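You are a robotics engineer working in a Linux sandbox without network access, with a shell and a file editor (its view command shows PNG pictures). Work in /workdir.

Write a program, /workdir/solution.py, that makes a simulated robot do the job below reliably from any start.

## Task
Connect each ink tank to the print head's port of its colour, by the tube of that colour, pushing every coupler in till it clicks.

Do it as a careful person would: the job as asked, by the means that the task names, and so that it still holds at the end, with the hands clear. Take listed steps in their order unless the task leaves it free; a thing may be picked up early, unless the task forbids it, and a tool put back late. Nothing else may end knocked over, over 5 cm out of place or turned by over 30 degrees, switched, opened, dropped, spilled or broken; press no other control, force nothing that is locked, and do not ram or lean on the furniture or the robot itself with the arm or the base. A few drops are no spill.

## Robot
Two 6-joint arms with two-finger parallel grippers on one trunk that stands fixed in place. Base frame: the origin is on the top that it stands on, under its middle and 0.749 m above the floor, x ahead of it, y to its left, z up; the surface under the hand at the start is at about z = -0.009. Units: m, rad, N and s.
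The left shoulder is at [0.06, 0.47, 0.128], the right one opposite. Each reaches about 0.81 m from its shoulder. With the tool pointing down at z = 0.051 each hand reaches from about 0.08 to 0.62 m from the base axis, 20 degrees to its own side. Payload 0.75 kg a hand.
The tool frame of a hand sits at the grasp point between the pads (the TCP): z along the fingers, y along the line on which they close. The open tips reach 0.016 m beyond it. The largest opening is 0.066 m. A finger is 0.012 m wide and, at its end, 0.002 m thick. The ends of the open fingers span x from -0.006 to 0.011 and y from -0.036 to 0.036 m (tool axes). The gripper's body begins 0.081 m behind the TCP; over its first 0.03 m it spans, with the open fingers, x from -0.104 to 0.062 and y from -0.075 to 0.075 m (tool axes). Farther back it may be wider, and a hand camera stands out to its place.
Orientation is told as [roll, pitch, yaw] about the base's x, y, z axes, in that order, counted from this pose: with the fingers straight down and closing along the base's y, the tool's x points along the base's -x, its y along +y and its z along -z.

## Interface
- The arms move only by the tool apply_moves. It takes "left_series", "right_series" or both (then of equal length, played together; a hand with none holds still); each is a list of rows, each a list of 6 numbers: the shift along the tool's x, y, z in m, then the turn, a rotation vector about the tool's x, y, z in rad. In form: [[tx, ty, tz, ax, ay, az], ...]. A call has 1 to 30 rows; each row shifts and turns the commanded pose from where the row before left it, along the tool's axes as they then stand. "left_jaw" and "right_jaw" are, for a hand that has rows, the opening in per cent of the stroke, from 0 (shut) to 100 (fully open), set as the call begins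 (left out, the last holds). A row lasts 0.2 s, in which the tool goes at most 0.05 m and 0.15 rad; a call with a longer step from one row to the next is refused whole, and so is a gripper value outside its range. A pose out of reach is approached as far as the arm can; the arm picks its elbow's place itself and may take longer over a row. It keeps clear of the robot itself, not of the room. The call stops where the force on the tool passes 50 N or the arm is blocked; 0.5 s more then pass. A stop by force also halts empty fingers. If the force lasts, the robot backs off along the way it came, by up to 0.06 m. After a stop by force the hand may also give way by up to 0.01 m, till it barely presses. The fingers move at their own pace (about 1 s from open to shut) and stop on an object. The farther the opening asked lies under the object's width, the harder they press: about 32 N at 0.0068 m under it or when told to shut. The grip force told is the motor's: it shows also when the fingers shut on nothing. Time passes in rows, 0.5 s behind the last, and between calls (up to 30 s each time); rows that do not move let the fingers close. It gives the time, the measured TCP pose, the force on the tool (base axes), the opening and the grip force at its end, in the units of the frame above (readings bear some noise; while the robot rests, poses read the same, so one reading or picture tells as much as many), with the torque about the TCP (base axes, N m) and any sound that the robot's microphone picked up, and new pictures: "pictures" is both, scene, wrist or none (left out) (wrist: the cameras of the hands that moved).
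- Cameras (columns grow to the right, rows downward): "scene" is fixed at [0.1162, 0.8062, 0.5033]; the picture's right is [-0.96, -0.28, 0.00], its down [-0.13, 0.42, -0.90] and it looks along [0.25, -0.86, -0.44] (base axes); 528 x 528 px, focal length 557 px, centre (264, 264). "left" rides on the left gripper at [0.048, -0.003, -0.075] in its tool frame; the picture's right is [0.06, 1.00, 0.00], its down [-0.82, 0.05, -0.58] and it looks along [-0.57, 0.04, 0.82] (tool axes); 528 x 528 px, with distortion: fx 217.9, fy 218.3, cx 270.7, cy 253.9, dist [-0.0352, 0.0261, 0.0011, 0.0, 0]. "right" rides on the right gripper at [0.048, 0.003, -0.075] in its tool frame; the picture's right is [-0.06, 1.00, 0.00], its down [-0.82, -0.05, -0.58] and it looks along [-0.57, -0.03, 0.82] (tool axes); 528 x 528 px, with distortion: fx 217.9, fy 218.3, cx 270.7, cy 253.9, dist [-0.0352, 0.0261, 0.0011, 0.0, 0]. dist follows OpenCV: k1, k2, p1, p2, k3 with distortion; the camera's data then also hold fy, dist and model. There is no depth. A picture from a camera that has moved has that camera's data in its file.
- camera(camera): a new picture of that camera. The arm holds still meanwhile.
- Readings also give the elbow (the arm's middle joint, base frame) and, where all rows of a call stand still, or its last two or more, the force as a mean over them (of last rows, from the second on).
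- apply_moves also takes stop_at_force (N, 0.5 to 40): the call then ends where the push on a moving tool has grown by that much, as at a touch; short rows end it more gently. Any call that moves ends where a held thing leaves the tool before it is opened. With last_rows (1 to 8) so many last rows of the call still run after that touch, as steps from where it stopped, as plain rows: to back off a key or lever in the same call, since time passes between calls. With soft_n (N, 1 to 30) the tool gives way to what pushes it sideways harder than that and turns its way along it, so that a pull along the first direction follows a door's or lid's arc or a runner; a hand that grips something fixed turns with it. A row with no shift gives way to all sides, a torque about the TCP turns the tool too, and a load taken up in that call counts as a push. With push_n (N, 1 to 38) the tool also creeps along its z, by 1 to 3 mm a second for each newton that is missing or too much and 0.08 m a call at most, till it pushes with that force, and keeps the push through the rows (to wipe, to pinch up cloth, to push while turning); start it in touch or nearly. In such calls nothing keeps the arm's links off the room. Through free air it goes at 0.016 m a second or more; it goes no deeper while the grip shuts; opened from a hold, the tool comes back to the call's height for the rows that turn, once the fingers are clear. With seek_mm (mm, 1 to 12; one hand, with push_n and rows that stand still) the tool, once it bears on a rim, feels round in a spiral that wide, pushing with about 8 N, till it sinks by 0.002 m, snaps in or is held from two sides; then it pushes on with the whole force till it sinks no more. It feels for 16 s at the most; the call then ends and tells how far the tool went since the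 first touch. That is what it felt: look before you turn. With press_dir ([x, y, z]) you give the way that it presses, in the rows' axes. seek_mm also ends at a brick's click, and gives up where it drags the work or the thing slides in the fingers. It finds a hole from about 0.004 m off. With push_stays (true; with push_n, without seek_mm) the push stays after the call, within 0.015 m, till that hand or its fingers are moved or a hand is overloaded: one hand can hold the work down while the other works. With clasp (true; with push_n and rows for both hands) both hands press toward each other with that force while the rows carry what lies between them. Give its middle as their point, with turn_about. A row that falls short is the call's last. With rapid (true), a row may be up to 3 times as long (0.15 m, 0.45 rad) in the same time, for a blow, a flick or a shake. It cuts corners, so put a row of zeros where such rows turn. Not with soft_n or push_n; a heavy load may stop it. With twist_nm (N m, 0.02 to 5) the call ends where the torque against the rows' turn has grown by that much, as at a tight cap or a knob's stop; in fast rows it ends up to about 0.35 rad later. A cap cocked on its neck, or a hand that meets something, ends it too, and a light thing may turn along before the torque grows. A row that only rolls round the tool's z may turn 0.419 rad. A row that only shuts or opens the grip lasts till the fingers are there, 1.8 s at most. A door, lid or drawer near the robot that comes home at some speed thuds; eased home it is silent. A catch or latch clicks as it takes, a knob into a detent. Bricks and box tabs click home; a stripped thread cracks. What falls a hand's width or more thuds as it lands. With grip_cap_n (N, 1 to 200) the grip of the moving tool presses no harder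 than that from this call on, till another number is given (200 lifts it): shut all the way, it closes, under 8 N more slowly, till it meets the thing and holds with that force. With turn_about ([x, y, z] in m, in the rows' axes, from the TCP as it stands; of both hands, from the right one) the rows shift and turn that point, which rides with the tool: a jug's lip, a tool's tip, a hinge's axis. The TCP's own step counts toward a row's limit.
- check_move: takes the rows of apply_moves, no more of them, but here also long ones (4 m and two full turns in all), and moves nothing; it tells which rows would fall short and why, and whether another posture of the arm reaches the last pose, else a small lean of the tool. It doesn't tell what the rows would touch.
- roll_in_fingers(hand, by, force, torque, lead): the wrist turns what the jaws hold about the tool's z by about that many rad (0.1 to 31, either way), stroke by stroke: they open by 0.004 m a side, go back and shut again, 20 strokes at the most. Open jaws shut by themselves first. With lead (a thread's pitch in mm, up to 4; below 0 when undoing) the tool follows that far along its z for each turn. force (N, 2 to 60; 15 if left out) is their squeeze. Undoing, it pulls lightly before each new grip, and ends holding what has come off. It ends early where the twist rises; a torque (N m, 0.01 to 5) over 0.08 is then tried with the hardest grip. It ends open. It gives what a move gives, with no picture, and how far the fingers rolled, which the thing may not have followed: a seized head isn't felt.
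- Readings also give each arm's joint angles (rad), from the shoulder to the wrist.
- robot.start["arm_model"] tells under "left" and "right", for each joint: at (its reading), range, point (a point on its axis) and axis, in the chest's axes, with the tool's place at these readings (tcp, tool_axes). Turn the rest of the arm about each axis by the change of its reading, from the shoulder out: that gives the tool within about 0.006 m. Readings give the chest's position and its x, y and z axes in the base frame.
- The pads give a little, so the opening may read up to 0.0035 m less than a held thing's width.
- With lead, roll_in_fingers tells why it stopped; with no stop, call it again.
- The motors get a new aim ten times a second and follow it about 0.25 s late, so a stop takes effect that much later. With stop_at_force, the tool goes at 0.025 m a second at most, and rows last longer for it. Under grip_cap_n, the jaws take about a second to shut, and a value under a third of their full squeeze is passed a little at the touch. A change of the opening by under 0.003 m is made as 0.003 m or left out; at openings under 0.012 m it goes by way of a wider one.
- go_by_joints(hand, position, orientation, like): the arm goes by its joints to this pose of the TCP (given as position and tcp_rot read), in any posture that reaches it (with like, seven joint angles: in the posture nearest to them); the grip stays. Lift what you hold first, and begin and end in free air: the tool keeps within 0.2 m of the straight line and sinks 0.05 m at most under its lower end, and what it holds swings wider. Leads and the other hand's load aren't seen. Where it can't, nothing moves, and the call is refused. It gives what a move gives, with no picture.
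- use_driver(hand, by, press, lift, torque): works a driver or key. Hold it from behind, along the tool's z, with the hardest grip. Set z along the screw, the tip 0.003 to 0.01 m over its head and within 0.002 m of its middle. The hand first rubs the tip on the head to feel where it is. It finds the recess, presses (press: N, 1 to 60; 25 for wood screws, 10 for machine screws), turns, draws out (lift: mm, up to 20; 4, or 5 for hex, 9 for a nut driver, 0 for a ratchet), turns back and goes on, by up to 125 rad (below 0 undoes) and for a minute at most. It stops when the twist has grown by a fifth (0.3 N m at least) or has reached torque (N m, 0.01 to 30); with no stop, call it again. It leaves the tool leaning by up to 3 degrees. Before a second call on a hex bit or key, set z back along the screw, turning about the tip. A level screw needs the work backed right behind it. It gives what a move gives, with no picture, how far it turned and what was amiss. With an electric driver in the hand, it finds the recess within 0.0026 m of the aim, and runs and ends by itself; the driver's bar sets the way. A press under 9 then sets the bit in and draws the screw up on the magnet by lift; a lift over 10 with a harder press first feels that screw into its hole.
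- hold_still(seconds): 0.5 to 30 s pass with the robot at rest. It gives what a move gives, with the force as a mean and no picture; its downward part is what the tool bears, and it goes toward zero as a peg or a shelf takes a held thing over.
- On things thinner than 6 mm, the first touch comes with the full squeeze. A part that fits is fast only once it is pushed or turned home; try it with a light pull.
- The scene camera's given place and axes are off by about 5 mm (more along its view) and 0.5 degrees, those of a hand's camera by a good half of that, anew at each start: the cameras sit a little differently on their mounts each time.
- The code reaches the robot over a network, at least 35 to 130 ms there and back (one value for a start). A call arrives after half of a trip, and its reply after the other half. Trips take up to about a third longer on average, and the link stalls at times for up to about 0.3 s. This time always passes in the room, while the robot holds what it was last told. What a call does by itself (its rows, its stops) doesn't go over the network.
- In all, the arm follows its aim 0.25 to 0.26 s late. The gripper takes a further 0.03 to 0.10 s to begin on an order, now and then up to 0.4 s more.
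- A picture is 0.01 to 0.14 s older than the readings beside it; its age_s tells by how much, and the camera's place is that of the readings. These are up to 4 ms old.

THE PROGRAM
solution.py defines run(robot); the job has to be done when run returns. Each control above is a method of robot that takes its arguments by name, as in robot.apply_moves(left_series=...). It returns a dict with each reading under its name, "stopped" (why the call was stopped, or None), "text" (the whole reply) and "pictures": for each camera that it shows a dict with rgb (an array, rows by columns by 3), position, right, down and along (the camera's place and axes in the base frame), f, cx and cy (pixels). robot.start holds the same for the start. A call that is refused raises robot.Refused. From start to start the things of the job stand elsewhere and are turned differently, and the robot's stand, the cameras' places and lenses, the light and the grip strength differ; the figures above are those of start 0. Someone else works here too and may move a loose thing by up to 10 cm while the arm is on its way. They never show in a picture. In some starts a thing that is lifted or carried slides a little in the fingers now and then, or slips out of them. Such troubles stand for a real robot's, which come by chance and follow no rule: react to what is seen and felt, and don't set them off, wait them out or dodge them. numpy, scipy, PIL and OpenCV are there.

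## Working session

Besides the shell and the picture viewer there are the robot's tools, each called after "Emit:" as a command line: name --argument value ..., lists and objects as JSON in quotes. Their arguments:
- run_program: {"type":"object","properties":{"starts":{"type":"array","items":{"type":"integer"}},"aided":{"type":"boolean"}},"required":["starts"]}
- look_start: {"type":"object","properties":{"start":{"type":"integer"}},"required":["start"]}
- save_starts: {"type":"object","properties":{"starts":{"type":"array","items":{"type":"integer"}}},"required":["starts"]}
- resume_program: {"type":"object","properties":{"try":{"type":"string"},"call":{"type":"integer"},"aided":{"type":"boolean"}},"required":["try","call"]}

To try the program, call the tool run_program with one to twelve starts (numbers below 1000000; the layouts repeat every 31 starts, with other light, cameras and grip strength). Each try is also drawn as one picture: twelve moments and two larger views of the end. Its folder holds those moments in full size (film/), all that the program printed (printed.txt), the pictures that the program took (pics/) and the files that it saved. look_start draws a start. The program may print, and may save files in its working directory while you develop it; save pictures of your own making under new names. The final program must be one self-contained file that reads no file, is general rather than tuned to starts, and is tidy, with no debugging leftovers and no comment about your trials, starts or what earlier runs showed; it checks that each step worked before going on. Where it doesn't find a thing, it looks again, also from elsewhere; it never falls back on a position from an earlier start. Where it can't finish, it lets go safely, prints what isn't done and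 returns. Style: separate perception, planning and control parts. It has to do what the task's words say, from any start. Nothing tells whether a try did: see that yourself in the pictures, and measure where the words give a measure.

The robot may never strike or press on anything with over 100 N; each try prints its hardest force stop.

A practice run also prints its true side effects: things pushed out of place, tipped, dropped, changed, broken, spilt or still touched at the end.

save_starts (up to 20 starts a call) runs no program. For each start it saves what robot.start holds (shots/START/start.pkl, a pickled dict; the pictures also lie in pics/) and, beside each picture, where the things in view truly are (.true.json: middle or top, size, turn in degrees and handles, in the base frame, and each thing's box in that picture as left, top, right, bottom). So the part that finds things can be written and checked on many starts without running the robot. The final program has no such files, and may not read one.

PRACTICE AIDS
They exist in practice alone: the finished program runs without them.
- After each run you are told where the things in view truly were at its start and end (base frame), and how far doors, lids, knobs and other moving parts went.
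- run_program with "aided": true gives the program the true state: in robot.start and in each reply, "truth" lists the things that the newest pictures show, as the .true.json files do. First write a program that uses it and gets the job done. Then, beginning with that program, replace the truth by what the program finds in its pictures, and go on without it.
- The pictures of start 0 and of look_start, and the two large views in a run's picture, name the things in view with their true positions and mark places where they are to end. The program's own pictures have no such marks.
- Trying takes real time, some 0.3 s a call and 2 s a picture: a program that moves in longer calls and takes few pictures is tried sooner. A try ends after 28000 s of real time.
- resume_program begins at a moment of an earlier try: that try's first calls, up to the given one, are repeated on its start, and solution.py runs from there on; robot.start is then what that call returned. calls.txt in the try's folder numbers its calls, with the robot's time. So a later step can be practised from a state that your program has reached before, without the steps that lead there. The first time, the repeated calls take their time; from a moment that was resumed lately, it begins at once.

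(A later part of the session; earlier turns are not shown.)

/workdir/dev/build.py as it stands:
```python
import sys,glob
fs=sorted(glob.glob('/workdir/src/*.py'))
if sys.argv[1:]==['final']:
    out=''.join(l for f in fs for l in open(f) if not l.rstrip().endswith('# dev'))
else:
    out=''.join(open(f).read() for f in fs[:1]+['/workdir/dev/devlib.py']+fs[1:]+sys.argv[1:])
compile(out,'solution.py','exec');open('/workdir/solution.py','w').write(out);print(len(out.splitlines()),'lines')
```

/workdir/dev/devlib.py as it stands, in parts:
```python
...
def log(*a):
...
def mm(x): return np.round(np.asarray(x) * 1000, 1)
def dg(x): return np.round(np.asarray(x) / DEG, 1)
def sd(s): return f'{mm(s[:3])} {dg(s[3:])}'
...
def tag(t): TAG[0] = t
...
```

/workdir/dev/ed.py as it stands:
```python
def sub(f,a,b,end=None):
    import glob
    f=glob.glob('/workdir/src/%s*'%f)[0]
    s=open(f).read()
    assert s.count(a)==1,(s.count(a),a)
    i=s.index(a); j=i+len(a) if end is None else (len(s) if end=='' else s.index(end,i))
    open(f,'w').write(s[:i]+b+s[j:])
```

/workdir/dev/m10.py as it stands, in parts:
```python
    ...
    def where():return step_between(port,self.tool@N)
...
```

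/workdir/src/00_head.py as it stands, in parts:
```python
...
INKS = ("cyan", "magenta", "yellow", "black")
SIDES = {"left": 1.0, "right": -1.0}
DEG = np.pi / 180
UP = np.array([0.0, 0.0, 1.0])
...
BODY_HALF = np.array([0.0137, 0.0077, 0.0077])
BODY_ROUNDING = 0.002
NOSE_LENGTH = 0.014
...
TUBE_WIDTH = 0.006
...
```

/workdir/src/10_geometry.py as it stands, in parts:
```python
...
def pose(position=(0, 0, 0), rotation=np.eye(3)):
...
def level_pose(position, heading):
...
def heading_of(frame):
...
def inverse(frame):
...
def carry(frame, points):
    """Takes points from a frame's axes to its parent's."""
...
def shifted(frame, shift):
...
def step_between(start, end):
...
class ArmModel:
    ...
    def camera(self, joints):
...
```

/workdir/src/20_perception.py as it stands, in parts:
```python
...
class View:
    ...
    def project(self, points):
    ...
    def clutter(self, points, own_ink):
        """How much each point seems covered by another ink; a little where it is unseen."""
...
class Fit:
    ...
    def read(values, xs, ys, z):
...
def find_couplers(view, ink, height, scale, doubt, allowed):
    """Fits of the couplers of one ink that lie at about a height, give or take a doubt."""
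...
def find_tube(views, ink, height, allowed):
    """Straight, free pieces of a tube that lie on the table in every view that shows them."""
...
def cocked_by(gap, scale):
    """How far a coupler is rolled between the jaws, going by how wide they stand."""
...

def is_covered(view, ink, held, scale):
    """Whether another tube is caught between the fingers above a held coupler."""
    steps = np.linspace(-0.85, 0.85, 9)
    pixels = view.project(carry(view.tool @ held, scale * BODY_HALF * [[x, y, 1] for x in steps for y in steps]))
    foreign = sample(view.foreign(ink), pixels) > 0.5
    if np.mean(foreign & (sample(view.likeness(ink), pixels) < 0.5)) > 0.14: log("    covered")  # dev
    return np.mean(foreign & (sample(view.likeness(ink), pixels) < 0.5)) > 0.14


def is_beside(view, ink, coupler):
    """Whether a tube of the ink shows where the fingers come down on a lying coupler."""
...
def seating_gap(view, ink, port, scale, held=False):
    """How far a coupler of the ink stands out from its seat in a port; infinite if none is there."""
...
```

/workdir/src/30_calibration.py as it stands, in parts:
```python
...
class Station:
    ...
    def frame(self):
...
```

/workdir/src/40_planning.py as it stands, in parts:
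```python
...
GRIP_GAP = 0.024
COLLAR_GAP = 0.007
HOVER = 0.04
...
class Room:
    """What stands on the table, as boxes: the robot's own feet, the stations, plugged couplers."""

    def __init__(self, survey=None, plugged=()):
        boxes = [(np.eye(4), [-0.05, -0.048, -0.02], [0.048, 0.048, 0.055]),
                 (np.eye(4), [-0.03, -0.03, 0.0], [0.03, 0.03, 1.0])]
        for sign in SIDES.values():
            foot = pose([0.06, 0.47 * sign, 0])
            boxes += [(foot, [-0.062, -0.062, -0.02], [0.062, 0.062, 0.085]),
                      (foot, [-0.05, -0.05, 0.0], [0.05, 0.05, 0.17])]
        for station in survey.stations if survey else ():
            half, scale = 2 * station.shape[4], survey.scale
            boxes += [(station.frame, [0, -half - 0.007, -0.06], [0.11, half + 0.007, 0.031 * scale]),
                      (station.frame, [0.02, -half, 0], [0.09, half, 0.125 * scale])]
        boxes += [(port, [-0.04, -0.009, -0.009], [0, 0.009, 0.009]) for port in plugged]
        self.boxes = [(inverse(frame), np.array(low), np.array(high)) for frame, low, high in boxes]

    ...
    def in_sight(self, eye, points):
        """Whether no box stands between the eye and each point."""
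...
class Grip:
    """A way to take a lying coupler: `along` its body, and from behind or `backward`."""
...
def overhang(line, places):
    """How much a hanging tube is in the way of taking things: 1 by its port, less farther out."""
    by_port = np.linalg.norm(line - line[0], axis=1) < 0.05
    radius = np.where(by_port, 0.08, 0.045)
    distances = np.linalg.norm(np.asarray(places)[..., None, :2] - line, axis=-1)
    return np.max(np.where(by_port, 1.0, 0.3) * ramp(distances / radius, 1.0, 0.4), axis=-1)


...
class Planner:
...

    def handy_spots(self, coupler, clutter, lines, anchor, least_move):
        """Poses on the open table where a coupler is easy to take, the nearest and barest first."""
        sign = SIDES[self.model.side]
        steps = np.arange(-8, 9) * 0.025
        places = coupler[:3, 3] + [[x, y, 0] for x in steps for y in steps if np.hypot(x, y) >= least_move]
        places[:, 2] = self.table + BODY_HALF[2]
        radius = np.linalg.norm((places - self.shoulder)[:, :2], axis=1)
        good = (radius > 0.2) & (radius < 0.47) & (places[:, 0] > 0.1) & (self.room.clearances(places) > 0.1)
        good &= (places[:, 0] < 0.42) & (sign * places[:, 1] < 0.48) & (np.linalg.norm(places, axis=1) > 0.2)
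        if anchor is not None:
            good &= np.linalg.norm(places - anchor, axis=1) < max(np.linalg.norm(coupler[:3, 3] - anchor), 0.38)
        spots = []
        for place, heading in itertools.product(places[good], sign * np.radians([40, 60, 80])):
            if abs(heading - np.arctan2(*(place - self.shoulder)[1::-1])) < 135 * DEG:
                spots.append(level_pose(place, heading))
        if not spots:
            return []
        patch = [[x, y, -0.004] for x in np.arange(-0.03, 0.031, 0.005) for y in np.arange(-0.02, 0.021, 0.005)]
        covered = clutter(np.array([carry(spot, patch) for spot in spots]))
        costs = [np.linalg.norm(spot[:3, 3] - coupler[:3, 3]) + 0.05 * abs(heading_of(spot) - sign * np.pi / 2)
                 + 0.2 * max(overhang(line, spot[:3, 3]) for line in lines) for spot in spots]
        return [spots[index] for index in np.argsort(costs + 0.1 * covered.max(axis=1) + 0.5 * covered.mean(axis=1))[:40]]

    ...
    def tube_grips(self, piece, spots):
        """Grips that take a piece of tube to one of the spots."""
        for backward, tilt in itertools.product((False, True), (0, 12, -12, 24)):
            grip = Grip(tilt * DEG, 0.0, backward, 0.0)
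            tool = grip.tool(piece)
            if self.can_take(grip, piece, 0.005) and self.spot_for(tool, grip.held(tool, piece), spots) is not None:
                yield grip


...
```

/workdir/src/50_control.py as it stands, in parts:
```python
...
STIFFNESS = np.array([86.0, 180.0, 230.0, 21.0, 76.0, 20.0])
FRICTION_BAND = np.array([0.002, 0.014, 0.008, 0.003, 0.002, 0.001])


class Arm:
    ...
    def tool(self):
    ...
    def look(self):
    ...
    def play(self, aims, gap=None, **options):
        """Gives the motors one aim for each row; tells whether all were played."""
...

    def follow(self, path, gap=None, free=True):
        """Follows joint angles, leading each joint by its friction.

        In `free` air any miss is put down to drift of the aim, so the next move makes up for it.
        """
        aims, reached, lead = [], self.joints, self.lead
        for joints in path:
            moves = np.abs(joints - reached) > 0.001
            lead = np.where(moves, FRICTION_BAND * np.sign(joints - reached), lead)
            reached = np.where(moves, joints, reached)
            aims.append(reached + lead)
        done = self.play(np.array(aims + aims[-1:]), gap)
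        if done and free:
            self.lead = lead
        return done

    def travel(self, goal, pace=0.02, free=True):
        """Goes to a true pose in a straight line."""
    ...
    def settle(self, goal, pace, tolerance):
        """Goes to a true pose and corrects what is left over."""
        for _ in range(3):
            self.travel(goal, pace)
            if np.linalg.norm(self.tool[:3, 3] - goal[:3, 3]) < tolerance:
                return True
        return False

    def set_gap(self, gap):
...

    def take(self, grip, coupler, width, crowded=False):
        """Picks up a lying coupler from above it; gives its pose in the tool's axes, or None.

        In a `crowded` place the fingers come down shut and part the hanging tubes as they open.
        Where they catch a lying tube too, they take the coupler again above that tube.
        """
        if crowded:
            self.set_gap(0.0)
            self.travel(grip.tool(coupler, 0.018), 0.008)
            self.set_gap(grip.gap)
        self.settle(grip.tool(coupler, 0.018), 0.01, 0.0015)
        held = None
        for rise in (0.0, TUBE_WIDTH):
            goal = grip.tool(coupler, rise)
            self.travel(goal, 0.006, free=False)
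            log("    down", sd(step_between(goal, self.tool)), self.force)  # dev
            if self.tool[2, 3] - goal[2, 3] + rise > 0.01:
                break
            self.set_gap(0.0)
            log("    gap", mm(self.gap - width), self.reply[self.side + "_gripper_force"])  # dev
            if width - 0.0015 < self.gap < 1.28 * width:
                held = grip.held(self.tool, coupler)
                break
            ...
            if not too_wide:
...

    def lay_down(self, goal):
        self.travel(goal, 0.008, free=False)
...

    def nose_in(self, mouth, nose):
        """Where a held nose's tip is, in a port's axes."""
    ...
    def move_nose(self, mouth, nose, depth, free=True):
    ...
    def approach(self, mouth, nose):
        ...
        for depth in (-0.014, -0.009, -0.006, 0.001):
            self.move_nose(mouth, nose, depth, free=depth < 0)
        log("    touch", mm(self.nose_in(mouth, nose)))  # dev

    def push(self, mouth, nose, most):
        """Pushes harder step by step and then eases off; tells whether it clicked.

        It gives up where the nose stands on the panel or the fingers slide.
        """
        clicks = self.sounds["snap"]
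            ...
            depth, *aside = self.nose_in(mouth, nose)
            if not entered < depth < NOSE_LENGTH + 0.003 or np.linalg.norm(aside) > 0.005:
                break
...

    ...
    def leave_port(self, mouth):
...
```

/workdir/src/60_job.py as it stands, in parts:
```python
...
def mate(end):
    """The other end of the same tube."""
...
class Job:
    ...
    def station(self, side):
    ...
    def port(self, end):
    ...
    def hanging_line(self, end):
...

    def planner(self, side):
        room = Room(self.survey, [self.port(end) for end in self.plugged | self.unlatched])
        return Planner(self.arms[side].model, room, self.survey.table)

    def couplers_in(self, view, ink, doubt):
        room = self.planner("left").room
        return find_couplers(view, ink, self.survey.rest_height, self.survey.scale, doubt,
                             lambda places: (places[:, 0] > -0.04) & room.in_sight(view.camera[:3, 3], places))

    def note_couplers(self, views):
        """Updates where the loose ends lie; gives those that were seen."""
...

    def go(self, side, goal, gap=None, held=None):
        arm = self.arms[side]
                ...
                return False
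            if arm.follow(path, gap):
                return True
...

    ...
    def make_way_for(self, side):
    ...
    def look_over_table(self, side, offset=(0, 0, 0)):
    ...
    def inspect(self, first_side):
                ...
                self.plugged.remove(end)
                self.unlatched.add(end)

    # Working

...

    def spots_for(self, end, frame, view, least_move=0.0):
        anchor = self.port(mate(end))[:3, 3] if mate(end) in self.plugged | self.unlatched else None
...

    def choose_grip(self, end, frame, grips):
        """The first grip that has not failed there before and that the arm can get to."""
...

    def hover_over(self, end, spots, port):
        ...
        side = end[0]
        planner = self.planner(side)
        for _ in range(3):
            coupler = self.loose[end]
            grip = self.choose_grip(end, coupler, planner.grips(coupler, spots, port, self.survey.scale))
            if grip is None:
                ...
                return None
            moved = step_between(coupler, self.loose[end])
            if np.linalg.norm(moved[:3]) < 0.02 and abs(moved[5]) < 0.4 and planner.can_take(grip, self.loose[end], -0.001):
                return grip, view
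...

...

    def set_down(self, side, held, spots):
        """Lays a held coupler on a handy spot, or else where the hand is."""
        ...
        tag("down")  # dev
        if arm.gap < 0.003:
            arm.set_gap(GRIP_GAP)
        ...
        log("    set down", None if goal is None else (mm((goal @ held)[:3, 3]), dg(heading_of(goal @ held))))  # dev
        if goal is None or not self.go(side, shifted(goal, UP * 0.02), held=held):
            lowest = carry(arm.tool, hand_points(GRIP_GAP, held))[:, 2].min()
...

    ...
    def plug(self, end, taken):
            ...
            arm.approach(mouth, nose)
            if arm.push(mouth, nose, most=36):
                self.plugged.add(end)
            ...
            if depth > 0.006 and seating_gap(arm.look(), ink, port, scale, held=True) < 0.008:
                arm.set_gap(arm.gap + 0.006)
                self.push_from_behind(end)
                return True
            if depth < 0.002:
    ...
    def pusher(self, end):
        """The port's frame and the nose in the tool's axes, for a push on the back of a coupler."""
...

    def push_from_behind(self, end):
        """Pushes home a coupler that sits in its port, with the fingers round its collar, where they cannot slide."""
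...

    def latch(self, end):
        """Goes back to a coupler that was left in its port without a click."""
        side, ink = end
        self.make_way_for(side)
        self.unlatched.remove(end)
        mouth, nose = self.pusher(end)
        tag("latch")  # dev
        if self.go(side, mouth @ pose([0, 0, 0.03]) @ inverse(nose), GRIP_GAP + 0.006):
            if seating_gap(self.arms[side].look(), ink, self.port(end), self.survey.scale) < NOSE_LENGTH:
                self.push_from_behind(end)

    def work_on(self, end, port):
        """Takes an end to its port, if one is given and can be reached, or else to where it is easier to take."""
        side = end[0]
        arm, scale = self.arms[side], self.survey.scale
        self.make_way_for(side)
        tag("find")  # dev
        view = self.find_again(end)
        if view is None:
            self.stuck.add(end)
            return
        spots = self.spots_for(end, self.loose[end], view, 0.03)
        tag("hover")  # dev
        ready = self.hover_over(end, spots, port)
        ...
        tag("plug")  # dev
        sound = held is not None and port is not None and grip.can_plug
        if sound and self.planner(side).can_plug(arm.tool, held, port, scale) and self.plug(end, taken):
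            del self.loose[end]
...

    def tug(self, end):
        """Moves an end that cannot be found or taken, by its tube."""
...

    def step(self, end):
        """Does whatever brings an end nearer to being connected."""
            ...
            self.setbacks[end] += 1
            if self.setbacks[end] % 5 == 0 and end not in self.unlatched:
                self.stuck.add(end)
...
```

```bash
cd /workdir && cat > /tmp/e1.py <<'EOF'
exec(open('/workdir/dev/ed.py').read())
# ---- control
sub('50','''    def follow(self, path, gap=None, free=True):''','''    def follow(self, path, gap=None, free=True, **options):''')
sub('50','''        done = self.play(np.array(aims + aims[-1:]), gap)''','''        done = self.play(np.array(aims + aims[-1:]), gap, **options)''')
sub('50','''    def take(self, grip, coupler, width, crowded=False):''','''    def lower_to(self, goal):
        """Goes down to a pose; gives how far above it the hand came to rest."""
        for _ in range(2):
            before = self.force
            self.travel(goal, 0.006, free=False)
            log("    down", sd(step_between(goal, self.tool)), self.force)  # dev
            if np.linalg.norm((self.tool - goal)[:3, 3]) < 0.006 or np.linalg.norm(self.force - before) > 8:
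                break
            self.lead = np.clip(self.lead, -FRICTION_BAND, FRICTION_BAND)
        return self.tool[2, 3] - goal[2, 3]

    def take(self, grip, coupler, width, crowded):
        """Picks up a lying coupler from above it; gives its pose in the tool's axes, or None.

        In a `crowded` place the fingers come down shut and part the hanging tubes as they open.
        Where they catch a lying tube too, they take the coupler again above that tube.
        """
        if crowded:
            self.set_gap(0.0)
            self.travel(grip.tool(coupler, 0.018), 0.008)
            self.set_gap(grip.gap)
        self.settle(grip.tool(coupler, 0.018), 0.01, 0.0015)
        held = None
        for rise in (0.0, TUBE_WIDTH):
            if self.lower_to(grip.tool(coupler, rise)) + rise > 0.01:
                break
            if abs(grip.lean) > 20 * DEG:
                # The upper finger of a leaning hand gets down far enough only once the jaws have narrowed.
                self.set_gap(1.35 * width)
                self.lower_to(grip.tool(coupler, rise - (grip.gap - width) / 2 * abs(np.tan(grip.lean))))
            self.set_gap(0.0)
            log("    gap", mm(self.gap - width), self.reply[self.side + "_gripper_force"])  # dev
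            if width - 0.0015 < self.gap < 1.28 * width:
                held = grip.held(self.tool, coupler)
                break
            too_wide = self.gap > width
            self.set_gap(grip.gap + 0.004)
            if not too_wide:
                break
        self.rise(HOVER)
        return held

    def take_tube(self, grip, piece):
        """Picks up a tube that lies on the table or hangs over it; gives its pose in the tool's axes, or None."""
        held = None
        self.settle(grip.tool(piece, 0.018), 0.01, 0.003)
        for rise in (0.0, 0.012, 0.024):
            self.lower_to(grip.tool(piece, rise))
            self.set_gap(0.0)
            log("    gap", mm(self.gap), self.reply[self.side + "_gripper_force"])  # dev
            if EMPTY_GAP < self.gap < TUBE_WIDTH:
                held = grip.held(grip.tool(piece), piece)
                break
            self.set_gap(grip.gap)
        self.rise(HOVER)
        return held

''','''    def lay_down''')
sub('50','''FRICTION_BAND = np.array([0.002, 0.014, 0.008, 0.003, 0.002, 0.001])
''','''FRICTION_BAND = np.array([0.002, 0.014, 0.008, 0.003, 0.002, 0.001])
EMPTY_GAP = 0.0015
''')
sub('50','''            self.move_nose(mouth, nose, depth, free=depth < 0)
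''','''            if depth > 0: log("    near", mm(self.nose_in(mouth, nose)))  # dev
            self.move_nose(mouth, nose, depth, free=depth < 0)
''')
sub('50','''    def push(self, mouth, nose, most):
        """Pushes harder step by step and then eases off; tells whether it clicked.

        It gives up where the nose stands on the panel or the fingers slide.
''','''    def push(self, mouth, nose, most, deepest):
        """Pushes harder step by step, up to the `most` force, and then eases off; tells whether it clicked.

        It gives up where the nose stands on the panel, or the fingers slide aside or past the `deepest` place.
''')
sub('50','''if not entered < depth < NOSE_LENGTH + 0.003 or np.linalg.norm(aside) > 0.005:''','''if not entered < depth < deepest or np.linalg.norm(aside) > 0.28 * deepest:''')
# ---- planning
sub('40','''the robot's own feet, the stations, plugged couplers."""

    def __init__(self, survey=None, plugged=()):''','''the robot's own feet, the stations, plugged and lying couplers."""

    def __init__(self, survey, plugged, lying):''')
sub('40','for station in survey.stations if survey else ():','for station in survey.stations:')
sub('40','''        self.boxes = [(inverse''','''        boxes += [(frame, BODY_ROUNDING - BODY_HALF - 0.01 * UP, BODY_HALF - BODY_ROUNDING) for frame in lying]
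        self.boxes = [(inverse''')
sub('40','np.where(by_port, 1.0, 0.3)','np.where(by_port, 1.0, 0.45)')
sub('40','''    def handy_spots(self, coupler, clutter, lines, anchor, least_move):''','''    def handy_spots(self, coupler, allowed, clutter, lines):''')
sub('40',''' for y in steps if np.hypot(x, y) >= least_move]''',''' for y in steps]''')
sub('40','''        if anchor is not None:
            good &= np.linalg.norm(places - anchor, axis=1) < max(np.linalg.norm(coupler[:3, 3] - anchor), 0.38)
        spots = []
        for place, heading in itertools.product(places[good], ''','''        spots = []
        for place, heading in itertools.product(filter(allowed, places[good]), ''')
sub('40','''        for backward, tilt in itertools.product((False, True), (0, 12, -12, 24)):
            grip = Grip(tilt * DEG, 0.0, backward, 0.0)''','''        for lean, backward, tilt in itertools.product((0, -12, 12), (False, True), (0, 12, -12, 24)):
            grip = Grip(tilt * DEG, lean * DEG, backward, 0.0)''')
# ---- job
sub('60','''    def planner(self, side):
        room = Room(self.survey, [self.port(end) for end in self.plugged | self.unlatched])''','''    def neighbours(self, end):
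        return [frame for other, frame in self.loose.items() if other != end]

    def planner(self, side, lying=()):
        room = Room(self.survey, [self.port(end) for end in self.plugged | self.unlatched], lying)''')
sub('60','''        return find_couplers(view, ink, self.survey.rest_height, self.survey.scale, doubt,
                             lambda places: (places[:, 0] > -0.04) & room.in_sight(view.camera[:3, 3], places))
''','''        farthest = 0.12 + max(station.shape[0] for station in self.survey.stations)

        def allowed(places):
            return (places[:, 0] > -0.04) & (places[:, 0] < farthest) & room.in_sight(view.camera[:3, 3], places)

        return find_couplers(view, ink, self.survey.rest_height, self.survey.scale, doubt, allowed)
''')
sub('60','''    def go(self, side, goal, gap=None, held=None):''','''    def go(self, side, goal, gap=None, held=None, **options):''')
sub('60','''            if arm.follow(path, gap):''','''            if arm.follow(path, gap, **options):''')
sub('60','''    def spots_for(self, end, frame, view, least_move=0.0):''','''    def spots_for(self, end, frame, view, wanted):
        """Where to lay the part of an end that is now at `frame`: on `wanted` places that its tube reaches."""
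        anchor = self.port(mate(end))[:3, 3]
        reach = max(np.linalg.norm(frame[:3, 3] - anchor), 0.38) if mate(end) in self.plugged | self.unlatched else np.inf

        def allowed(place):
            clear = all(np.linalg.norm(place - other[:3, 3]) > 0.05 for other in self.neighbours(end))
            return clear and np.linalg.norm(place - anchor) < reach and wanted(place)

        lines = [self.hanging_line((end[0], ink)) for ink in INKS if ink != end[1]]
        return self.planner(end[0]).handy_spots(frame, allowed, lambda points: view.clutter(points, end[1]), lines)

''','''    def choose_grip''')
sub('60','''        planner = self.planner(side)
        for _ in range(3):
            coupler = self.loose[end]
''','''        for _ in range(3):
            coupler, planner = self.loose[end], self.planner(side, self.neighbours(end))
''')
sub('60','''            moved = step_between(coupler, self.loose[end])
''','''            moved, planner = step_between(coupler, self.loose[end]), self.planner(side, self.neighbours(end))
''')
sub('60','''    def set_down(self, side, held, spots):''','''    def set_down(self, side, held, spots, **options):''')
sub('60','''        if arm.gap < 0.003:''','''        if arm.gap < EMPTY_GAP:''')
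sub('60','''shifted(goal, UP * 0.02), held=held):''','''shifted(goal, UP * 0.02), held=held, **options):''')
sub('60','''            if arm.push(mouth, nose, most=36):''','''            if arm.push(mouth, nose, most=36, deepest=NOSE_LENGTH - 0.001):''')
sub('60','''                arm.set_gap(arm.gap + 0.006)
                self.push_from_behind(end)
''','''                self.unlatched.add(end)
                arm.leave_port(mouth)
''')
sub('60','''    def push_from_behind(self, end):''','''    def latch(self, end):
        """Pushes home a coupler that sits loose in its port, with the fingers round its collar, where they cannot slide."""
        side, ink = end
        arm = self.arms[side]
        self.make_way_for(side)
        self.unlatched.remove(end)
        mouth, nose = self.pusher(end)
        tag("latch")  # dev
        if not self.go(side, mouth @ pose([0, 0, 0.03]) @ inverse(nose), GRIP_GAP + 0.006):
            return
        if seating_gap(arm.look(), ink, self.port(end), self.survey.scale) > NOSE_LENGTH:
            return
        log("    behind", dg(step_between(self.port(end), mouth)[3]))  # dev
        for depth in (0.001, 0.0):
            arm.move_nose(mouth, nose, depth)
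        arm.set_gap(COLLAR_GAP)
        arm.move_nose(mouth, nose, 0.006, free=False)
        clicked = arm.push(mouth, nose, most=45, deepest=NOSE_LENGTH + 0.003)
        (self.plugged if clicked else self.unlatched).add(end)
        arm.look()  # dev
        arm.leave_port(mouth)

''','''    def work_on''')
sub('60','''        spots = self.spots_for(end, self.loose[end], view, 0.03)
''','''        found = self.loose[end]
        spots = self.spots_for(end, found, view, lambda place: np.linalg.norm(place - found[:3, 3]) > 0.03)
''')
sub('60','''        sound = held is not None and port is not None and grip.can_plug
        if sound and self.planner(side)''','''        if held is not None: log("    depth", mm(held[:3, 3]))  # dev
        firm = held is not None and (is_firm(held, arm.gap, scale) or self.setbacks[end] > 2)
        if firm and port is not None and grip.can_plug and self.planner(side)''')
sub('20','''def is_covered(''','''def is_firm(held, gap, scale):
    """Whether a held coupler sits deep and square enough in the fingers to be pushed hard."""
    return held[2, 3] < 0.014 and cocked_by(gap, scale) < 12 * DEG


def is_covered(''')
sub('60','''    def tug(self, end):''','''    def tube_pieces(self, end, views):
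        """Places at which an end's tube can be taken, facing the end, the handiest first."""
        side, ink = end
        room = self.planner(side).room
        tip = self.loose[end][:3, 3] if end in self.loose else np.array([0.25, SIDES[side], 0])
        pieces = find_tube(views, ink, self.survey.table + TUBE_WIDTH / 2,
                           lambda view, places: room.in_sight(view.camera[:3, 3], places))
        log("    tug", len(pieces))  # dev
        chosen = []
        for piece in sorted(pieces, key=lambda piece: abs(np.linalg.norm(piece[:3, 3] - tip) - 0.06)):
            if all(np.linalg.norm((piece - other)[:2, 3]) > 0.015 for other in chosen):
                averted = np.dot(piece[:3, 0], tip - piece[:3, 3]) < 0
                chosen.append(level_pose([*piece[:2, 3], self.survey.rest_height - 0.001], heading_of(piece) + np.pi * averted))
        return chosen[:20]

    def tug(self, end):
        """Moves an end that cannot be found or taken, by drawing its tube back."""
        side, ink = end
        arm, planner = self.arms[side], self.planner(side, self.neighbours(end))
        self.stuck.remove(end)
        tag("tug")  # dev
        views = self.look_over_table(side)
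        if end not in self.loose and end in self.note_couplers(views):
            return
        for piece in self.tube_pieces(end, views):
            view = min(views, key=lambda view: np.linalg.norm(view.project(piece[:3, 3]) - view.centre * [1, 0.5]))
            ahead = carry(piece, [0.06, 0, 0])
            spots = self.spots_for(end, piece, view, lambda place: np.linalg.norm(place - ahead) > 0.13)
            grip = self.choose_grip(end, piece, planner.tube_grips(piece, spots))
            if grip is None or not self.go(side, grip.tool(piece, HOVER)):
                continue
            view = arm.look()
            log("    piece", mm(piece[:3, 3]), dg(heading_of(piece)), [is_beside(view, other, piece) for other in INKS])  # dev
            if any(is_beside(view, other, piece) for other in INKS if other != ink):
                continue
            self.failed_grips.append((grip, piece[:3, 3]))
            held = arm.take_tube(grip, piece)
            if held is not None:
                self.set_down(side, held, spots, stop_at_force=20)
                self.loose.pop(end, None)
                return

''','''    def step''')
EOF
python3 /tmp/e1.py && python3 dev/build.py && cat dev/p.py dev/b.py && grep -n "grip\|down\|gap" runs/017_start17/log.txt | head -8
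```

```text
1873 lines
import sys,glob,re,numpy as np
np.set_printoptions(precision=1,suppress=True,linewidth=200)
OK=[];BAD=[]
for d in sorted(sum((glob.glob('/workdir/runs/%s_*'%a) for a in sys.argv[1:]),[])):
    cl={'l':0,'r':0}
    for i,b in enumerate(open(d+'/log.txt').read().split('\n== ')[1:],1):
        for part in re.split(r'\n    (?=touch|behind)',b)[1:]:
            P=[(float(f),np.array(p.split(),float),np.array(F.split(),float),int(c)) for f,p,F,c in re.findall(r'press (\S+) \[(.*?)\] \[.*?\] \[(.*?)\] (\d+)',part)]
            if not P:continue
            ok=P[-1][3]>cl[b[2]];cl[b[2]]=P[-1][3];P=[p for p in P if p[0]>0]
            if part.startswith('touch'):
                t=np.array(re.match(r'touch \[(.*?)\]',part)[1].split(),float)
                (OK if ok else BAD).append((d.split('/')[-1],i,t,P,re.findall(r'gap \S+ (\S+)',b)[-1]))
q=[0,5,25,50,75,95,99,100]
print(len(OK),len(BAD))
print('depth at snap',np.percentile([o[3][-1][1][0] for o in OK],q))
print('depth before',np.percentile([o[3][-2][1][0] for o in OK if len(o[3])>1],q))
print('aside before',np.percentile([np.linalg.norm(o[3][-2][1][1:]) for o in OK if len(o[3])>1],q))
print('force',np.percentile([o[3][-1][0] for o in OK],q),np.percentile([np.linalg.norm(o[3][-1][2]) for o in OK],q))
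print('touch ok',np.percentile([o[2] for o in OK],[5,25,50,75,95],axis=0).T)
miss=[o for o in BAD if o[3][-1][1][0]<4]
print('touch miss',' '.join(str(o[2]) for o in miss))
for o in BAD:
    if o[3][-1][1][0]>=4:print(o[0],o[1],o[4],' '.join('%d:%.1f/%.1f/%d'%(p[0],p[1][0],p[1][2],np.linalg.norm(p[2])) for p in o[3]))
# print blocks of a log: b.py run idx [idx...]   (-p keeps presses)
import sys,re
T=open('/workdir/runs/%s/log.txt'%sys.argv[1]).read().split('\n== ')
for a in sys.argv[2:]:
    if a=='-p':continue
    if '_start' in a:T=open('/workdir/runs/%s/log.txt'%a).read().split('\n== ');continue
    b=T[int(a)]
    b=re.sub(r' ?\(the readings are from after the stop\)|; the commanded pose is now the measured one|np.float64|array','',b)
    print('==',a,'\n'.join(re.sub(' +',' ',l)[:170] for l in b.split('\n') if ('-p' in sys.argv or 'press' not in l) and 'every row' not in l))
8:    grip 20.0 10.0 False clear 13.9
10:    down [ -2.    4.2 -10.1] [-0.9  0.5  0.5] [1.  2.4 2.7]
13:    grip 20.0 18.0 False clear 29.5
15:    down [-0.2  2.8  0.8] [-0.1 -0.1  0.3] [ -6.  -11.    0.7]
16:    gap 1.1 29.7
36:    grip 20.0 -18.0 False clear 16.1
38:    down [-0.4  0.7 -0.6] [-0.1 -0.2 -0.3] [-7.9 -0.4  8.2]
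39:    gap 2.0 30.4
```

```bash
cd /workdir && sed -i 's/self.setbacks\[end\] % 5 == 0/self.setbacks[end] % 4 == 0/' src/60_job.py && python3 dev/build.py && python3 -m pyflakes solution.py 2>/dev/null | head
```

```text
1873 lines
```

Emit:
run_program --starts '[14,23,24,28,30,17,7,25]' --aided true

```text
start 14: the program ran to its end; ended at 616 s after 352 calls; force stops 1, the hardest at 50 N; side effects: none; picture: runs/019_start14/film.png
truly, at the start (base frame, m): magenta ink tube middle [0.14, -0.131, -0.003]; magenta coupler middle [0.031, 0.103, 0.001], turned 163.0 degrees; magenta coupler middle [0.282, -0.328, 0.002], turned -74.0 degrees; black ink tube middle [0.173, -0.04, -0.003]; black coupler middle [0.182, 0.214, 0.001], turned -6.0 degrees; black coupler middle [0.231, -0.295, 0.001], turned -82.0 degrees; cyan ink tube middle [0.332, -0.088, -0.003]; cyan coupler middle [0.284, 0.169, 0.002], turned -75.0 degrees; cyan coupler middle [0.313, -0.347, 0.001], turned 58.0 degrees; yellow ink tube middle [0.332, 0.035, -0.003]; yellow coupler middle [0.221, 0.272, 0.001], turned -87.0 degrees; yellow coupler middle [0.413, -0.214, 0.001], turned 81.0 degrees
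truly, at the end (base frame, m): magenta ink tube middle [0.301, 0.003, 0.03]; magenta coupler middle [0.368, 0.211, 0.041], turned -135.0 degrees; magenta coupler middle [0.412, -0.175, 0.04], turned 180.0 degrees; black ink tube middle [0.27, -0.031, 0.015]; black coupler middle [0.38, 0.109, 0.04], turned 66.0 degrees; black coupler middle [0.408, -0.133, 0.04], turned -87.0 degrees; cyan ink tube middle [0.282, 0.064, 0.016]; cyan coupler middle [0.361, 0.262, 0.04], turned -67.0 degrees; cyan coupler middle [0.402, -0.091, 0.04], turned -177.0 degrees; yellow ink tube middle [0.275, 0.039, 0.016]; yellow coupler middle [0.374, 0.161, 0.041], turned -84.0 degrees; yellow coupler middle [0.398, -0.05, 0.041], turned -52.0 degrees; table sign middle [0.584, 0.585, 0.045], turned -70.0 degrees

start 23: the program ran to its end; ended at 621 s after 320 calls; force stops 0; side effects: none; picture: runs/019_start23/film.png
truly, at the start (base frame, m): magenta ink tube middle [0.171, 0.011, -0.001]; magenta coupler middle [0.21, 0.271, 0.004], turned 77.0 degrees; magenta coupler middle [0.125, -0.249, 0.004], turned 87.0 degrees; black ink tube middle [0.323, 0.154, -0.001]; black coupler middle [0.255, 0.409, 0.004], turned 143.0 degrees; black coupler middle [0.385, -0.103, 0.004], turned 106.0 degrees; cyan ink tube middle [0.289, 0.071, -0.001]; cyan coupler middle [0.271, 0.329, 0.004], turned 81.0 degrees; cyan coupler middle [0.332, -0.181, 0.004], turned 123.0 degrees; yellow ink tube middle [0.318, 0.067, 0.004]; yellow coupler middle [0.351, 0.289, 0.004], turned -145.0 degrees; yellow coupler middle [0.426, -0.157, 0.004], turned -69.0 degrees
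truly, at the end (base frame, m): magenta ink tube middle [0.311, 0.073, 0.031]; magenta coupler middle [0.386, 0.277, 0.044], turned 20.0 degrees; magenta coupler middle [0.42, -0.113, 0.044], turned 139.0 degrees; black ink tube middle [0.281, 0.063, 0.02]; black coupler middle [0.395, 0.171, 0.044], turned 50.0 degrees; black coupler middle [0.416, -0.07, 0.044], turned 169.0 degrees; cyan ink tube middle [0.305, 0.128, 0.02]; cyan coupler middle [0.381, 0.329, 0.044], turned -67.0 degrees; cyan coupler middle [0.412, -0.027, 0.044], turned 112.0 degrees; yellow ink tube middle [0.275, 0.09, 0.017]; yellow coupler middle [0.39, 0.224, 0.044], turned 61.0 degrees; yellow coupler middle [0.409, 0.016, 0.044], turned 121.0 degrees; table sign middle [0.614, 0.644, 0.048], turned -71.0 degrees

start 24: the program ran to its end; ended at 733 s after 393 calls; force stops 0; side effects: none; picture: runs/019_start24/film.png
truly, at the start (base frame, m): magenta ink tube middle [0.219, 0.087, -0.004]; magenta coupler middle [0.194, 0.338, -0.001], turned -161.0 degrees; magenta coupler middle [0.215, -0.175, -0.001], turned 23.0 degrees; black ink tube middle [0.254, 0.024, -0.004]; black coupler middle [0.187, 0.276, 0.0], turned -65.0 degrees; black coupler middle [0.29, -0.237, -0.001], turned 102.0 degrees; cyan ink tube middle [0.444, -0.02, -0.005]; cyan coupler middle [0.438, 0.244, -0.001], turned 75.0 degrees; cyan coupler middle [0.45, -0.284, -0.001], turned 84.0 degrees; yellow ink tube middle [0.399, -0.089, -0.005]; yellow coupler middle [0.4, 0.169, -0.001], turned -44.0 degrees; yellow coupler middle [0.379, -0.35, -0.001], turned 112.0 degrees
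truly, at the end (base frame, m): magenta ink tube middle [0.348, 0.012, 0.026]; magenta coupler middle [0.438, 0.209, 0.039], turned 59.0 degrees; magenta coupler middle [0.441, -0.181, 0.039], turned 32.0 degrees; black ink tube middle [0.314, -0.024, 0.014]; black coupler middle [0.439, 0.105, 0.039], turned 156.0 degrees; black coupler middle [0.441, -0.138, 0.039], turned 123.0 degrees; cyan ink tube middle [0.337, 0.079, 0.017]; cyan coupler middle [0.438, 0.261, 0.039], turned 8.0 degrees; cyan coupler middle [0.441, -0.096, 0.038], turned 170.0 degrees; yellow ink tube middle [0.313, 0.033, 0.011]; yellow coupler middle [0.438, 0.157, 0.039], turned -86.0 degrees; yellow coupler middle [0.44, -0.053, 0.039], turned 130.0 degrees; leaf print fabric bolt middle [0.691, -0.483, 0.017], turned -3.0 degrees

start 28: the program ran to its end; ended at 640 s after 363 calls; force stops 0; side effects: none; picture: runs/019_start28/film.png
truly, at the start (base frame, m): magenta ink tube middle [0.126, -0.076, -0.005]; magenta coupler middle [0.094, 0.186, -0.001], turned 71.0 degrees; magenta coupler middle [0.141, -0.34, -0.001], turned 90.0 degrees; black ink tube middle [0.275, -0.085, -0.004]; black coupler middle [0.307, 0.176, -0.001], turned -95.0 degrees; black coupler middle [0.185, -0.324, -0.001], turned 12.0 degrees; cyan ink tube middle [0.311, 0.113, -0.005]; cyan coupler middle [0.398, 0.34, -0.001], turned 11.0 degrees; cyan coupler middle [0.357, -0.135, -0.001], turned 104.0 degrees; yellow ink tube middle [0.387, -0.103, -0.005]; yellow coupler middle [0.407, 0.158, -0.001], turned 78.0 degrees; yellow coupler middle [0.308, -0.353, -0.001], turned -134.0 degrees
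truly, at the end (base frame, m): magenta ink tube middle [0.32, 0.006, 0.028]; magenta coupler middle [0.425, 0.198, 0.041], turned 168.0 degrees; magenta coupler middle [0.398, -0.194, 0.04], turned -147.0 degrees; black ink tube middle [0.283, -0.023, 0.015]; black coupler middle [0.417, 0.091, 0.04], turned 25.0 degrees; black coupler middle [0.401, -0.15, 0.04], turned 83.0 degrees; cyan ink tube middle [0.313, 0.078, 0.018]; cyan coupler middle [0.428, 0.252, 0.04], turned 18.0 degrees; cyan coupler middle [0.403, -0.106, 0.04], turned 131.0 degrees; yellow ink tube middle [0.286, 0.04, 0.012]; yellow coupler middle [0.421, 0.145, 0.04], turned 78.0 degrees; yellow coupler middle [0.407, -0.062, 0.04], turned 117.0 degrees; leaf print fabric bolt middle [0.627, -0.512, 0.016], turned -7.0 degrees

start 30: the program ran to its end; ended at 880 s after 490 calls; force stops 0; side effects: none; picture: runs/019_start30/film.png
truly, at the start (base frame, m): magenta ink tube middle [0.116, -0.012, 0.001]; magenta coupler middle [0.089, 0.242, 0.005], turned 91.0 degrees; magenta coupler middle [0.029, -0.244, 0.005], turned 22.0 degrees; black ink tube middle [0.171, 0.137, 0.002]; black coupler middle [0.16, 0.385, 0.005], turned 120.0 degrees; black coupler middle [0.096, -0.11, 0.005], turned -114.0 degrees; cyan ink tube middle [0.319, 0.159, 0.001]; cyan coupler middle [0.38, 0.409, 0.005], turned 33.0 degrees; cyan coupler middle [0.329, -0.102, 0.005], turned 90.0 degrees; yellow ink tube middle [0.296, -0.015, 0.001]; yellow coupler middle [0.282, 0.247, 0.005], turned 100.0 degrees; yellow coupler middle [0.37, -0.249, 0.005], turned 59.0 degrees; leaf print fabric bolt middle [0.54, -0.449, 0.021], turned -10.0 degrees
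truly, at the end (base frame, m): magenta ink tube middle [0.26, 0.084, 0.03]; magenta coupler middle [0.372, 0.268, 0.045], turned -174.0 degrees; magenta coupler middle [0.329, -0.118, 0.045], turned 143.0 degrees; black ink tube middle [0.227, 0.074, 0.019]; black coupler middle [0.362, 0.166, 0.045], turned 88.0 degrees; black coupler middle [0.334, -0.076, 0.044], turned 146.0 degrees; cyan ink tube middle [0.255, 0.152, 0.027]; cyan coupler middle [0.379, 0.32, 0.045], turned -46.0 degrees; cyan coupler middle [0.339, -0.034, 0.045], turned 86.0 degrees; yellow ink tube middle [0.228, 0.117, 0.017]; yellow coupler middle [0.367, 0.217, 0.045], turned 20.0 degrees; yellow coupler middle [0.343, 0.008, 0.044], turned 151.0 degrees; leaf print fabric bolt middle [0.54, -0.449, 0.021], turned -10.0 degrees; table sign middle [0.669, 0.583, 0.049], turned -83.0 degrees

start 17: the program ran to its end; ended at 853 s after 441 calls; force stops 0; side effects: none; picture: runs/019_start17/film.png
truly, at the start (base frame, m): magenta ink tube middle [0.15, 0.097, -0.003]; magenta coupler middle [0.2, 0.353, 0.001], turned 5.0 degrees; magenta coupler middle [0.15, -0.16, 0.001], turned 115.0 degrees; black ink tube middle [0.271, 0.067, -0.003]; black coupler middle [0.258, 0.326, 0.006], turned 135.0 degrees; black coupler middle [0.28, -0.192, 0.001], turned 119.0 degrees; cyan ink tube middle [0.367, 0.238, -0.003]; cyan coupler middle [0.363, 0.5, 0.001], turned 78.0 degrees; cyan coupler middle [0.403, -0.02, 0.001], turned 108.0 degrees; yellow ink tube middle [0.327, 0.157, -0.002]; yellow coupler middle [0.22, 0.37, 0.003], turned 14.0 degrees; yellow coupler middle [0.376, -0.096, 0.002], turned -175.0 degrees
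truly, at the end (base frame, m): magenta ink tube middle [0.327, 0.171, 0.028]; magenta coupler middle [0.397, 0.376, 0.04], turned -105.0 degrees; magenta coupler middle [0.441, -0.009, 0.04], turned -80.0 degrees; black ink tube middle [0.298, 0.133, 0.016]; black coupler middle [0.409, 0.275, 0.04], turned 94.0 degrees; black coupler middle [0.437, 0.032, 0.04], turned -86.0 degrees; cyan ink tube middle [0.324, 0.221, 0.019]; cyan coupler middle [0.391, 0.427, 0.04], turned -45.0 degrees; cyan coupler middle [0.431, 0.073, 0.04], turned -86.0 degrees; yellow ink tube middle [0.304, 0.18, 0.014]; yellow coupler middle [0.403, 0.325, 0.04], turned 35.0 degrees; yellow coupler middle [0.427, 0.115, 0.04], turned -83.0 degrees

start 7: the program ran to its end; ended at 549 s after 288 calls; force stops 0; side effects: none; picture: runs/019_start7/film.png
truly, at the start (base frame, m): magenta ink tube middle [0.215, 0.202, -0.004]; magenta coupler middle [0.302, 0.451, 0.001], turned -150.0 degrees; magenta coupler middle [0.137, -0.051, 0.001], turned 32.0 degrees; black ink tube middle [0.216, 0.082, -0.003]; black coupler middle [0.222, 0.346, 0.001], turned -86.0 degrees; black coupler middle [0.205, -0.182, 0.001], turned 89.0 degrees; cyan ink tube middle [0.261, 0.011, -0.004]; cyan coupler middle [0.404, 0.22, 0.001], turned -145.0 degrees; cyan coupler middle [0.215, -0.242, 0.001], turned 83.0 degrees; yellow ink tube middle [0.349, 0.016, -0.004]; yellow coupler middle [0.388, 0.277, 0.001], turned 83.0 degrees; yellow coupler middle [0.33, -0.246, 0.001], turned 95.0 degrees
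truly, at the end (base frame, m): magenta ink tube middle [0.308, 0.104, 0.029]; magenta coupler middle [0.419, 0.289, 0.042], turned 138.0 degrees; magenta coupler middle [0.38, -0.101, 0.042], turned -48.0 degrees; black ink tube middle [0.27, 0.069, 0.015]; black coupler middle [0.408, 0.183, 0.042], turned 112.0 degrees; black coupler middle [0.384, -0.058, 0.041], turned 115.0 degrees; cyan ink tube middle [0.308, 0.164, 0.016]; cyan coupler middle [0.424, 0.342, 0.041], turned 79.0 degrees; cyan coupler middle [0.389, -0.014, 0.041], turned -174.0 degrees; yellow ink tube middle [0.282, 0.123, 0.014]; yellow coupler middle [0.414, 0.236, 0.041], turned 52.0 degrees; yellow coupler middle [0.393, 0.029, 0.041], turned -99.0 degrees; leaf print fabric bolt middle [0.598, -0.426, 0.018], turned -9.0 degrees

start 25: the program ran to its end; ended at 611 s after 305 calls; force stops 0; side effects: none; picture: runs/019_start25/film.png
truly, at the start (base frame, m): magenta ink tube middle [0.179, 0.069, -0.004]; magenta coupler middle [0.224, 0.324, -0.001], turned 4.0 degrees; magenta coupler middle [0.086, -0.175, -0.001], turned 89.0 degrees; black ink tube middle [0.185, 0.053, -0.006]; black coupler middle [0.098, 0.296, -0.001], turned 24.0 degrees; black coupler middle [0.303, -0.183, -0.001], turned 106.0 degrees; cyan ink tube middle [0.406, 0.126, -0.004]; cyan coupler middle [0.385, 0.383, -0.001], turned 27.0 degrees; cyan coupler middle [0.329, -0.11, -0.001], turned -128.0 degrees; yellow ink tube middle [0.362, 0.076, -0.006]; yellow coupler middle [0.252, 0.314, -0.001], turned -45.0 degrees; yellow coupler middle [0.428, -0.174, -0.001], turned -48.0 degrees
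truly, at the end (base frame, m): magenta ink tube middle [0.343, 0.103, 0.024]; magenta coupler middle [0.419, 0.307, 0.039], turned 167.0 degrees; magenta coupler middle [0.448, -0.081, 0.038], turned 109.0 degrees; black ink tube middle [0.311, 0.066, 0.015]; black coupler middle [0.427, 0.204, 0.038], turned 0.0 degrees; black coupler middle [0.445, -0.039, 0.038], turned 148.0 degrees; cyan ink tube middle [0.327, 0.175, 0.012]; cyan coupler middle [0.415, 0.359, 0.038], turned 45.0 degrees; cyan coupler middle [0.442, 0.003, 0.038], turned -85.0 degrees; yellow ink tube middle [0.307, 0.123, 0.012]; yellow coupler middle [0.423, 0.255, 0.038], turned 45.0 degrees; yellow coupler middle [0.439, 0.046, 0.038], turned -86.0 degrees
```

```bash
cd /workdir; python3 dev/s.py 019; cat runs/019_*/printed.txt; grep -h "!" runs/019_*/log.txt | cut -c1-200; python3 dev/p.py 019 | cut -c1-400
```

```text
7 ry rc lc:c ly:D ly rb lb lm:x2 rm
14 ry:2D ry rc lc:x2 ly lb:x2 rb rb:FB! rb:FB rm lm:2D lm lm:FB
17 rc lc ry:D ry:D ly ry:D ry:x2 rb:D rb lb:c lb:FB rm:D rm:D lm rm:D rm rm:FB
23 ry:2D ly ry:x2 ry:FB lb rb rc lc rm:D rm lm
24 rc:D rc:x2 rc:FB lc:G lc:GUD ry ly:D ly:cD lc ly rb lb lm:x2 rm:x2
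25 lc rc ry:D ry ly rb lb rm:2D rm lm
28 rc:x2 rc:FB ry ly:D ly lb:cD lc lb rb:x2 rm lm:D lm
30 rc:T2 ry ly rc:G lc rc:GU rc:2D lb:G lb:TUD rc:GU rb rb:FB lb rm:2D rm lm rc rc:FB
   ! 443.2 right latch ['stopped in row 3 (right hand): the force on the tool passed its limit at 50 N (the readings are from after the stop); the commanded pose is now the measured one']
55 19
depth at snap [10.1 10.5 11.4 12.2 12.8 13.9 14.5 14.9]
depth before [ 4.9  6.4  7.5  8.8  9.9 11.5 12.  12.3]
aside before [0.  0.1 0.5 1.  1.4 2.2 2.6 2.7]
force [ 9.   9.  10.  11.  11.  13.6 15.9 17. ] [15.4 16.6 21.1 26.2 29.9 36.1 37.2 38. ]
touch ok [[-0.4  0.2  0.5  0.9  1.4]
 [-0.8 -0.2  0.   0.2  0.5]
 [-1.3 -0.9 -0.3  0.   0.4]]
touch miss [-0.6  0.9  1.4] [-0.2 -1.   0.4] [-0.6  4.8  6.3] [-0.1  1.5  1.2] [-2.2 -1.  -0.7] [-2.9  0.8 -0.3] [ 0.4 -1.2  0.4] [-0.  -0.5 -1. ]
019_start14 7 22.9 7:4.8/0.7/11 9:6.1/1.2/19 11:9.8/2.0/24 13:16.2/3.8/22
019_start14 12 23.6 7:6.2/0.9/18 9:9.1/1.4/22 11:14.6/2.2/21
019_start17 10 28.9 7:4.5/-0.0/13 9:6.1/0.3/19 11:7.8/0.3/27 13:7.8/0.2/38
019_start17 16 30.3 7:4.6/-0.1/11 9:7.3/-0.2/27 11:7.9/-0.1/28 13:8.7/-0.3/40
019_start23 3 20.9 7:7.4/-3.3/18 9:8.9/-3.3/26 11:9.7/-3.5/30 13:10.1/-3.4/33 15:10.6/-3.3/40
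019_start24 2 33.3 7:3.5/-2.3/16 9:4.0/-2.5/27 11:4.6/-2.3/26 13:5.2/-2.2/30 15:5.5/-2.2/33 17:5.7/-2.3/42
019_start24 2 33.3 7:4.0/-1.9/13 9:5.6/-1.7/29 11:6.2/-1.9/31 13:7.2/-1.8/35 15:7.6/-1.7/36
019_start28 1 20.3 7:4.2/-3.1/22 9:5.1/-3.1/26 11:5.9/-2.8/37
019_start28 1 20.3 7:3.9/-1.5/15 9:5.0/-1.6/20 11:5.8/-1.5/27 13:6.8/-1.5/29 15:8.2/-1.3/33 17:8.3/-1.3/40
019_start30 11 32.9 7:7.6/-2.7/13 9:9.7/-2.7/27 11:10.5/-2.7/28 13:11.9/-2.6/31 15:12.0/-2.7/37
019_start30 17 33.3 7:5.5/-2.1/10 9:6.6/-2.2/19 11:7.6/-2.2/23 13:8.2/-2.2/26 15:9.9/-2.0/32 17:10.0/-1.9/37
```

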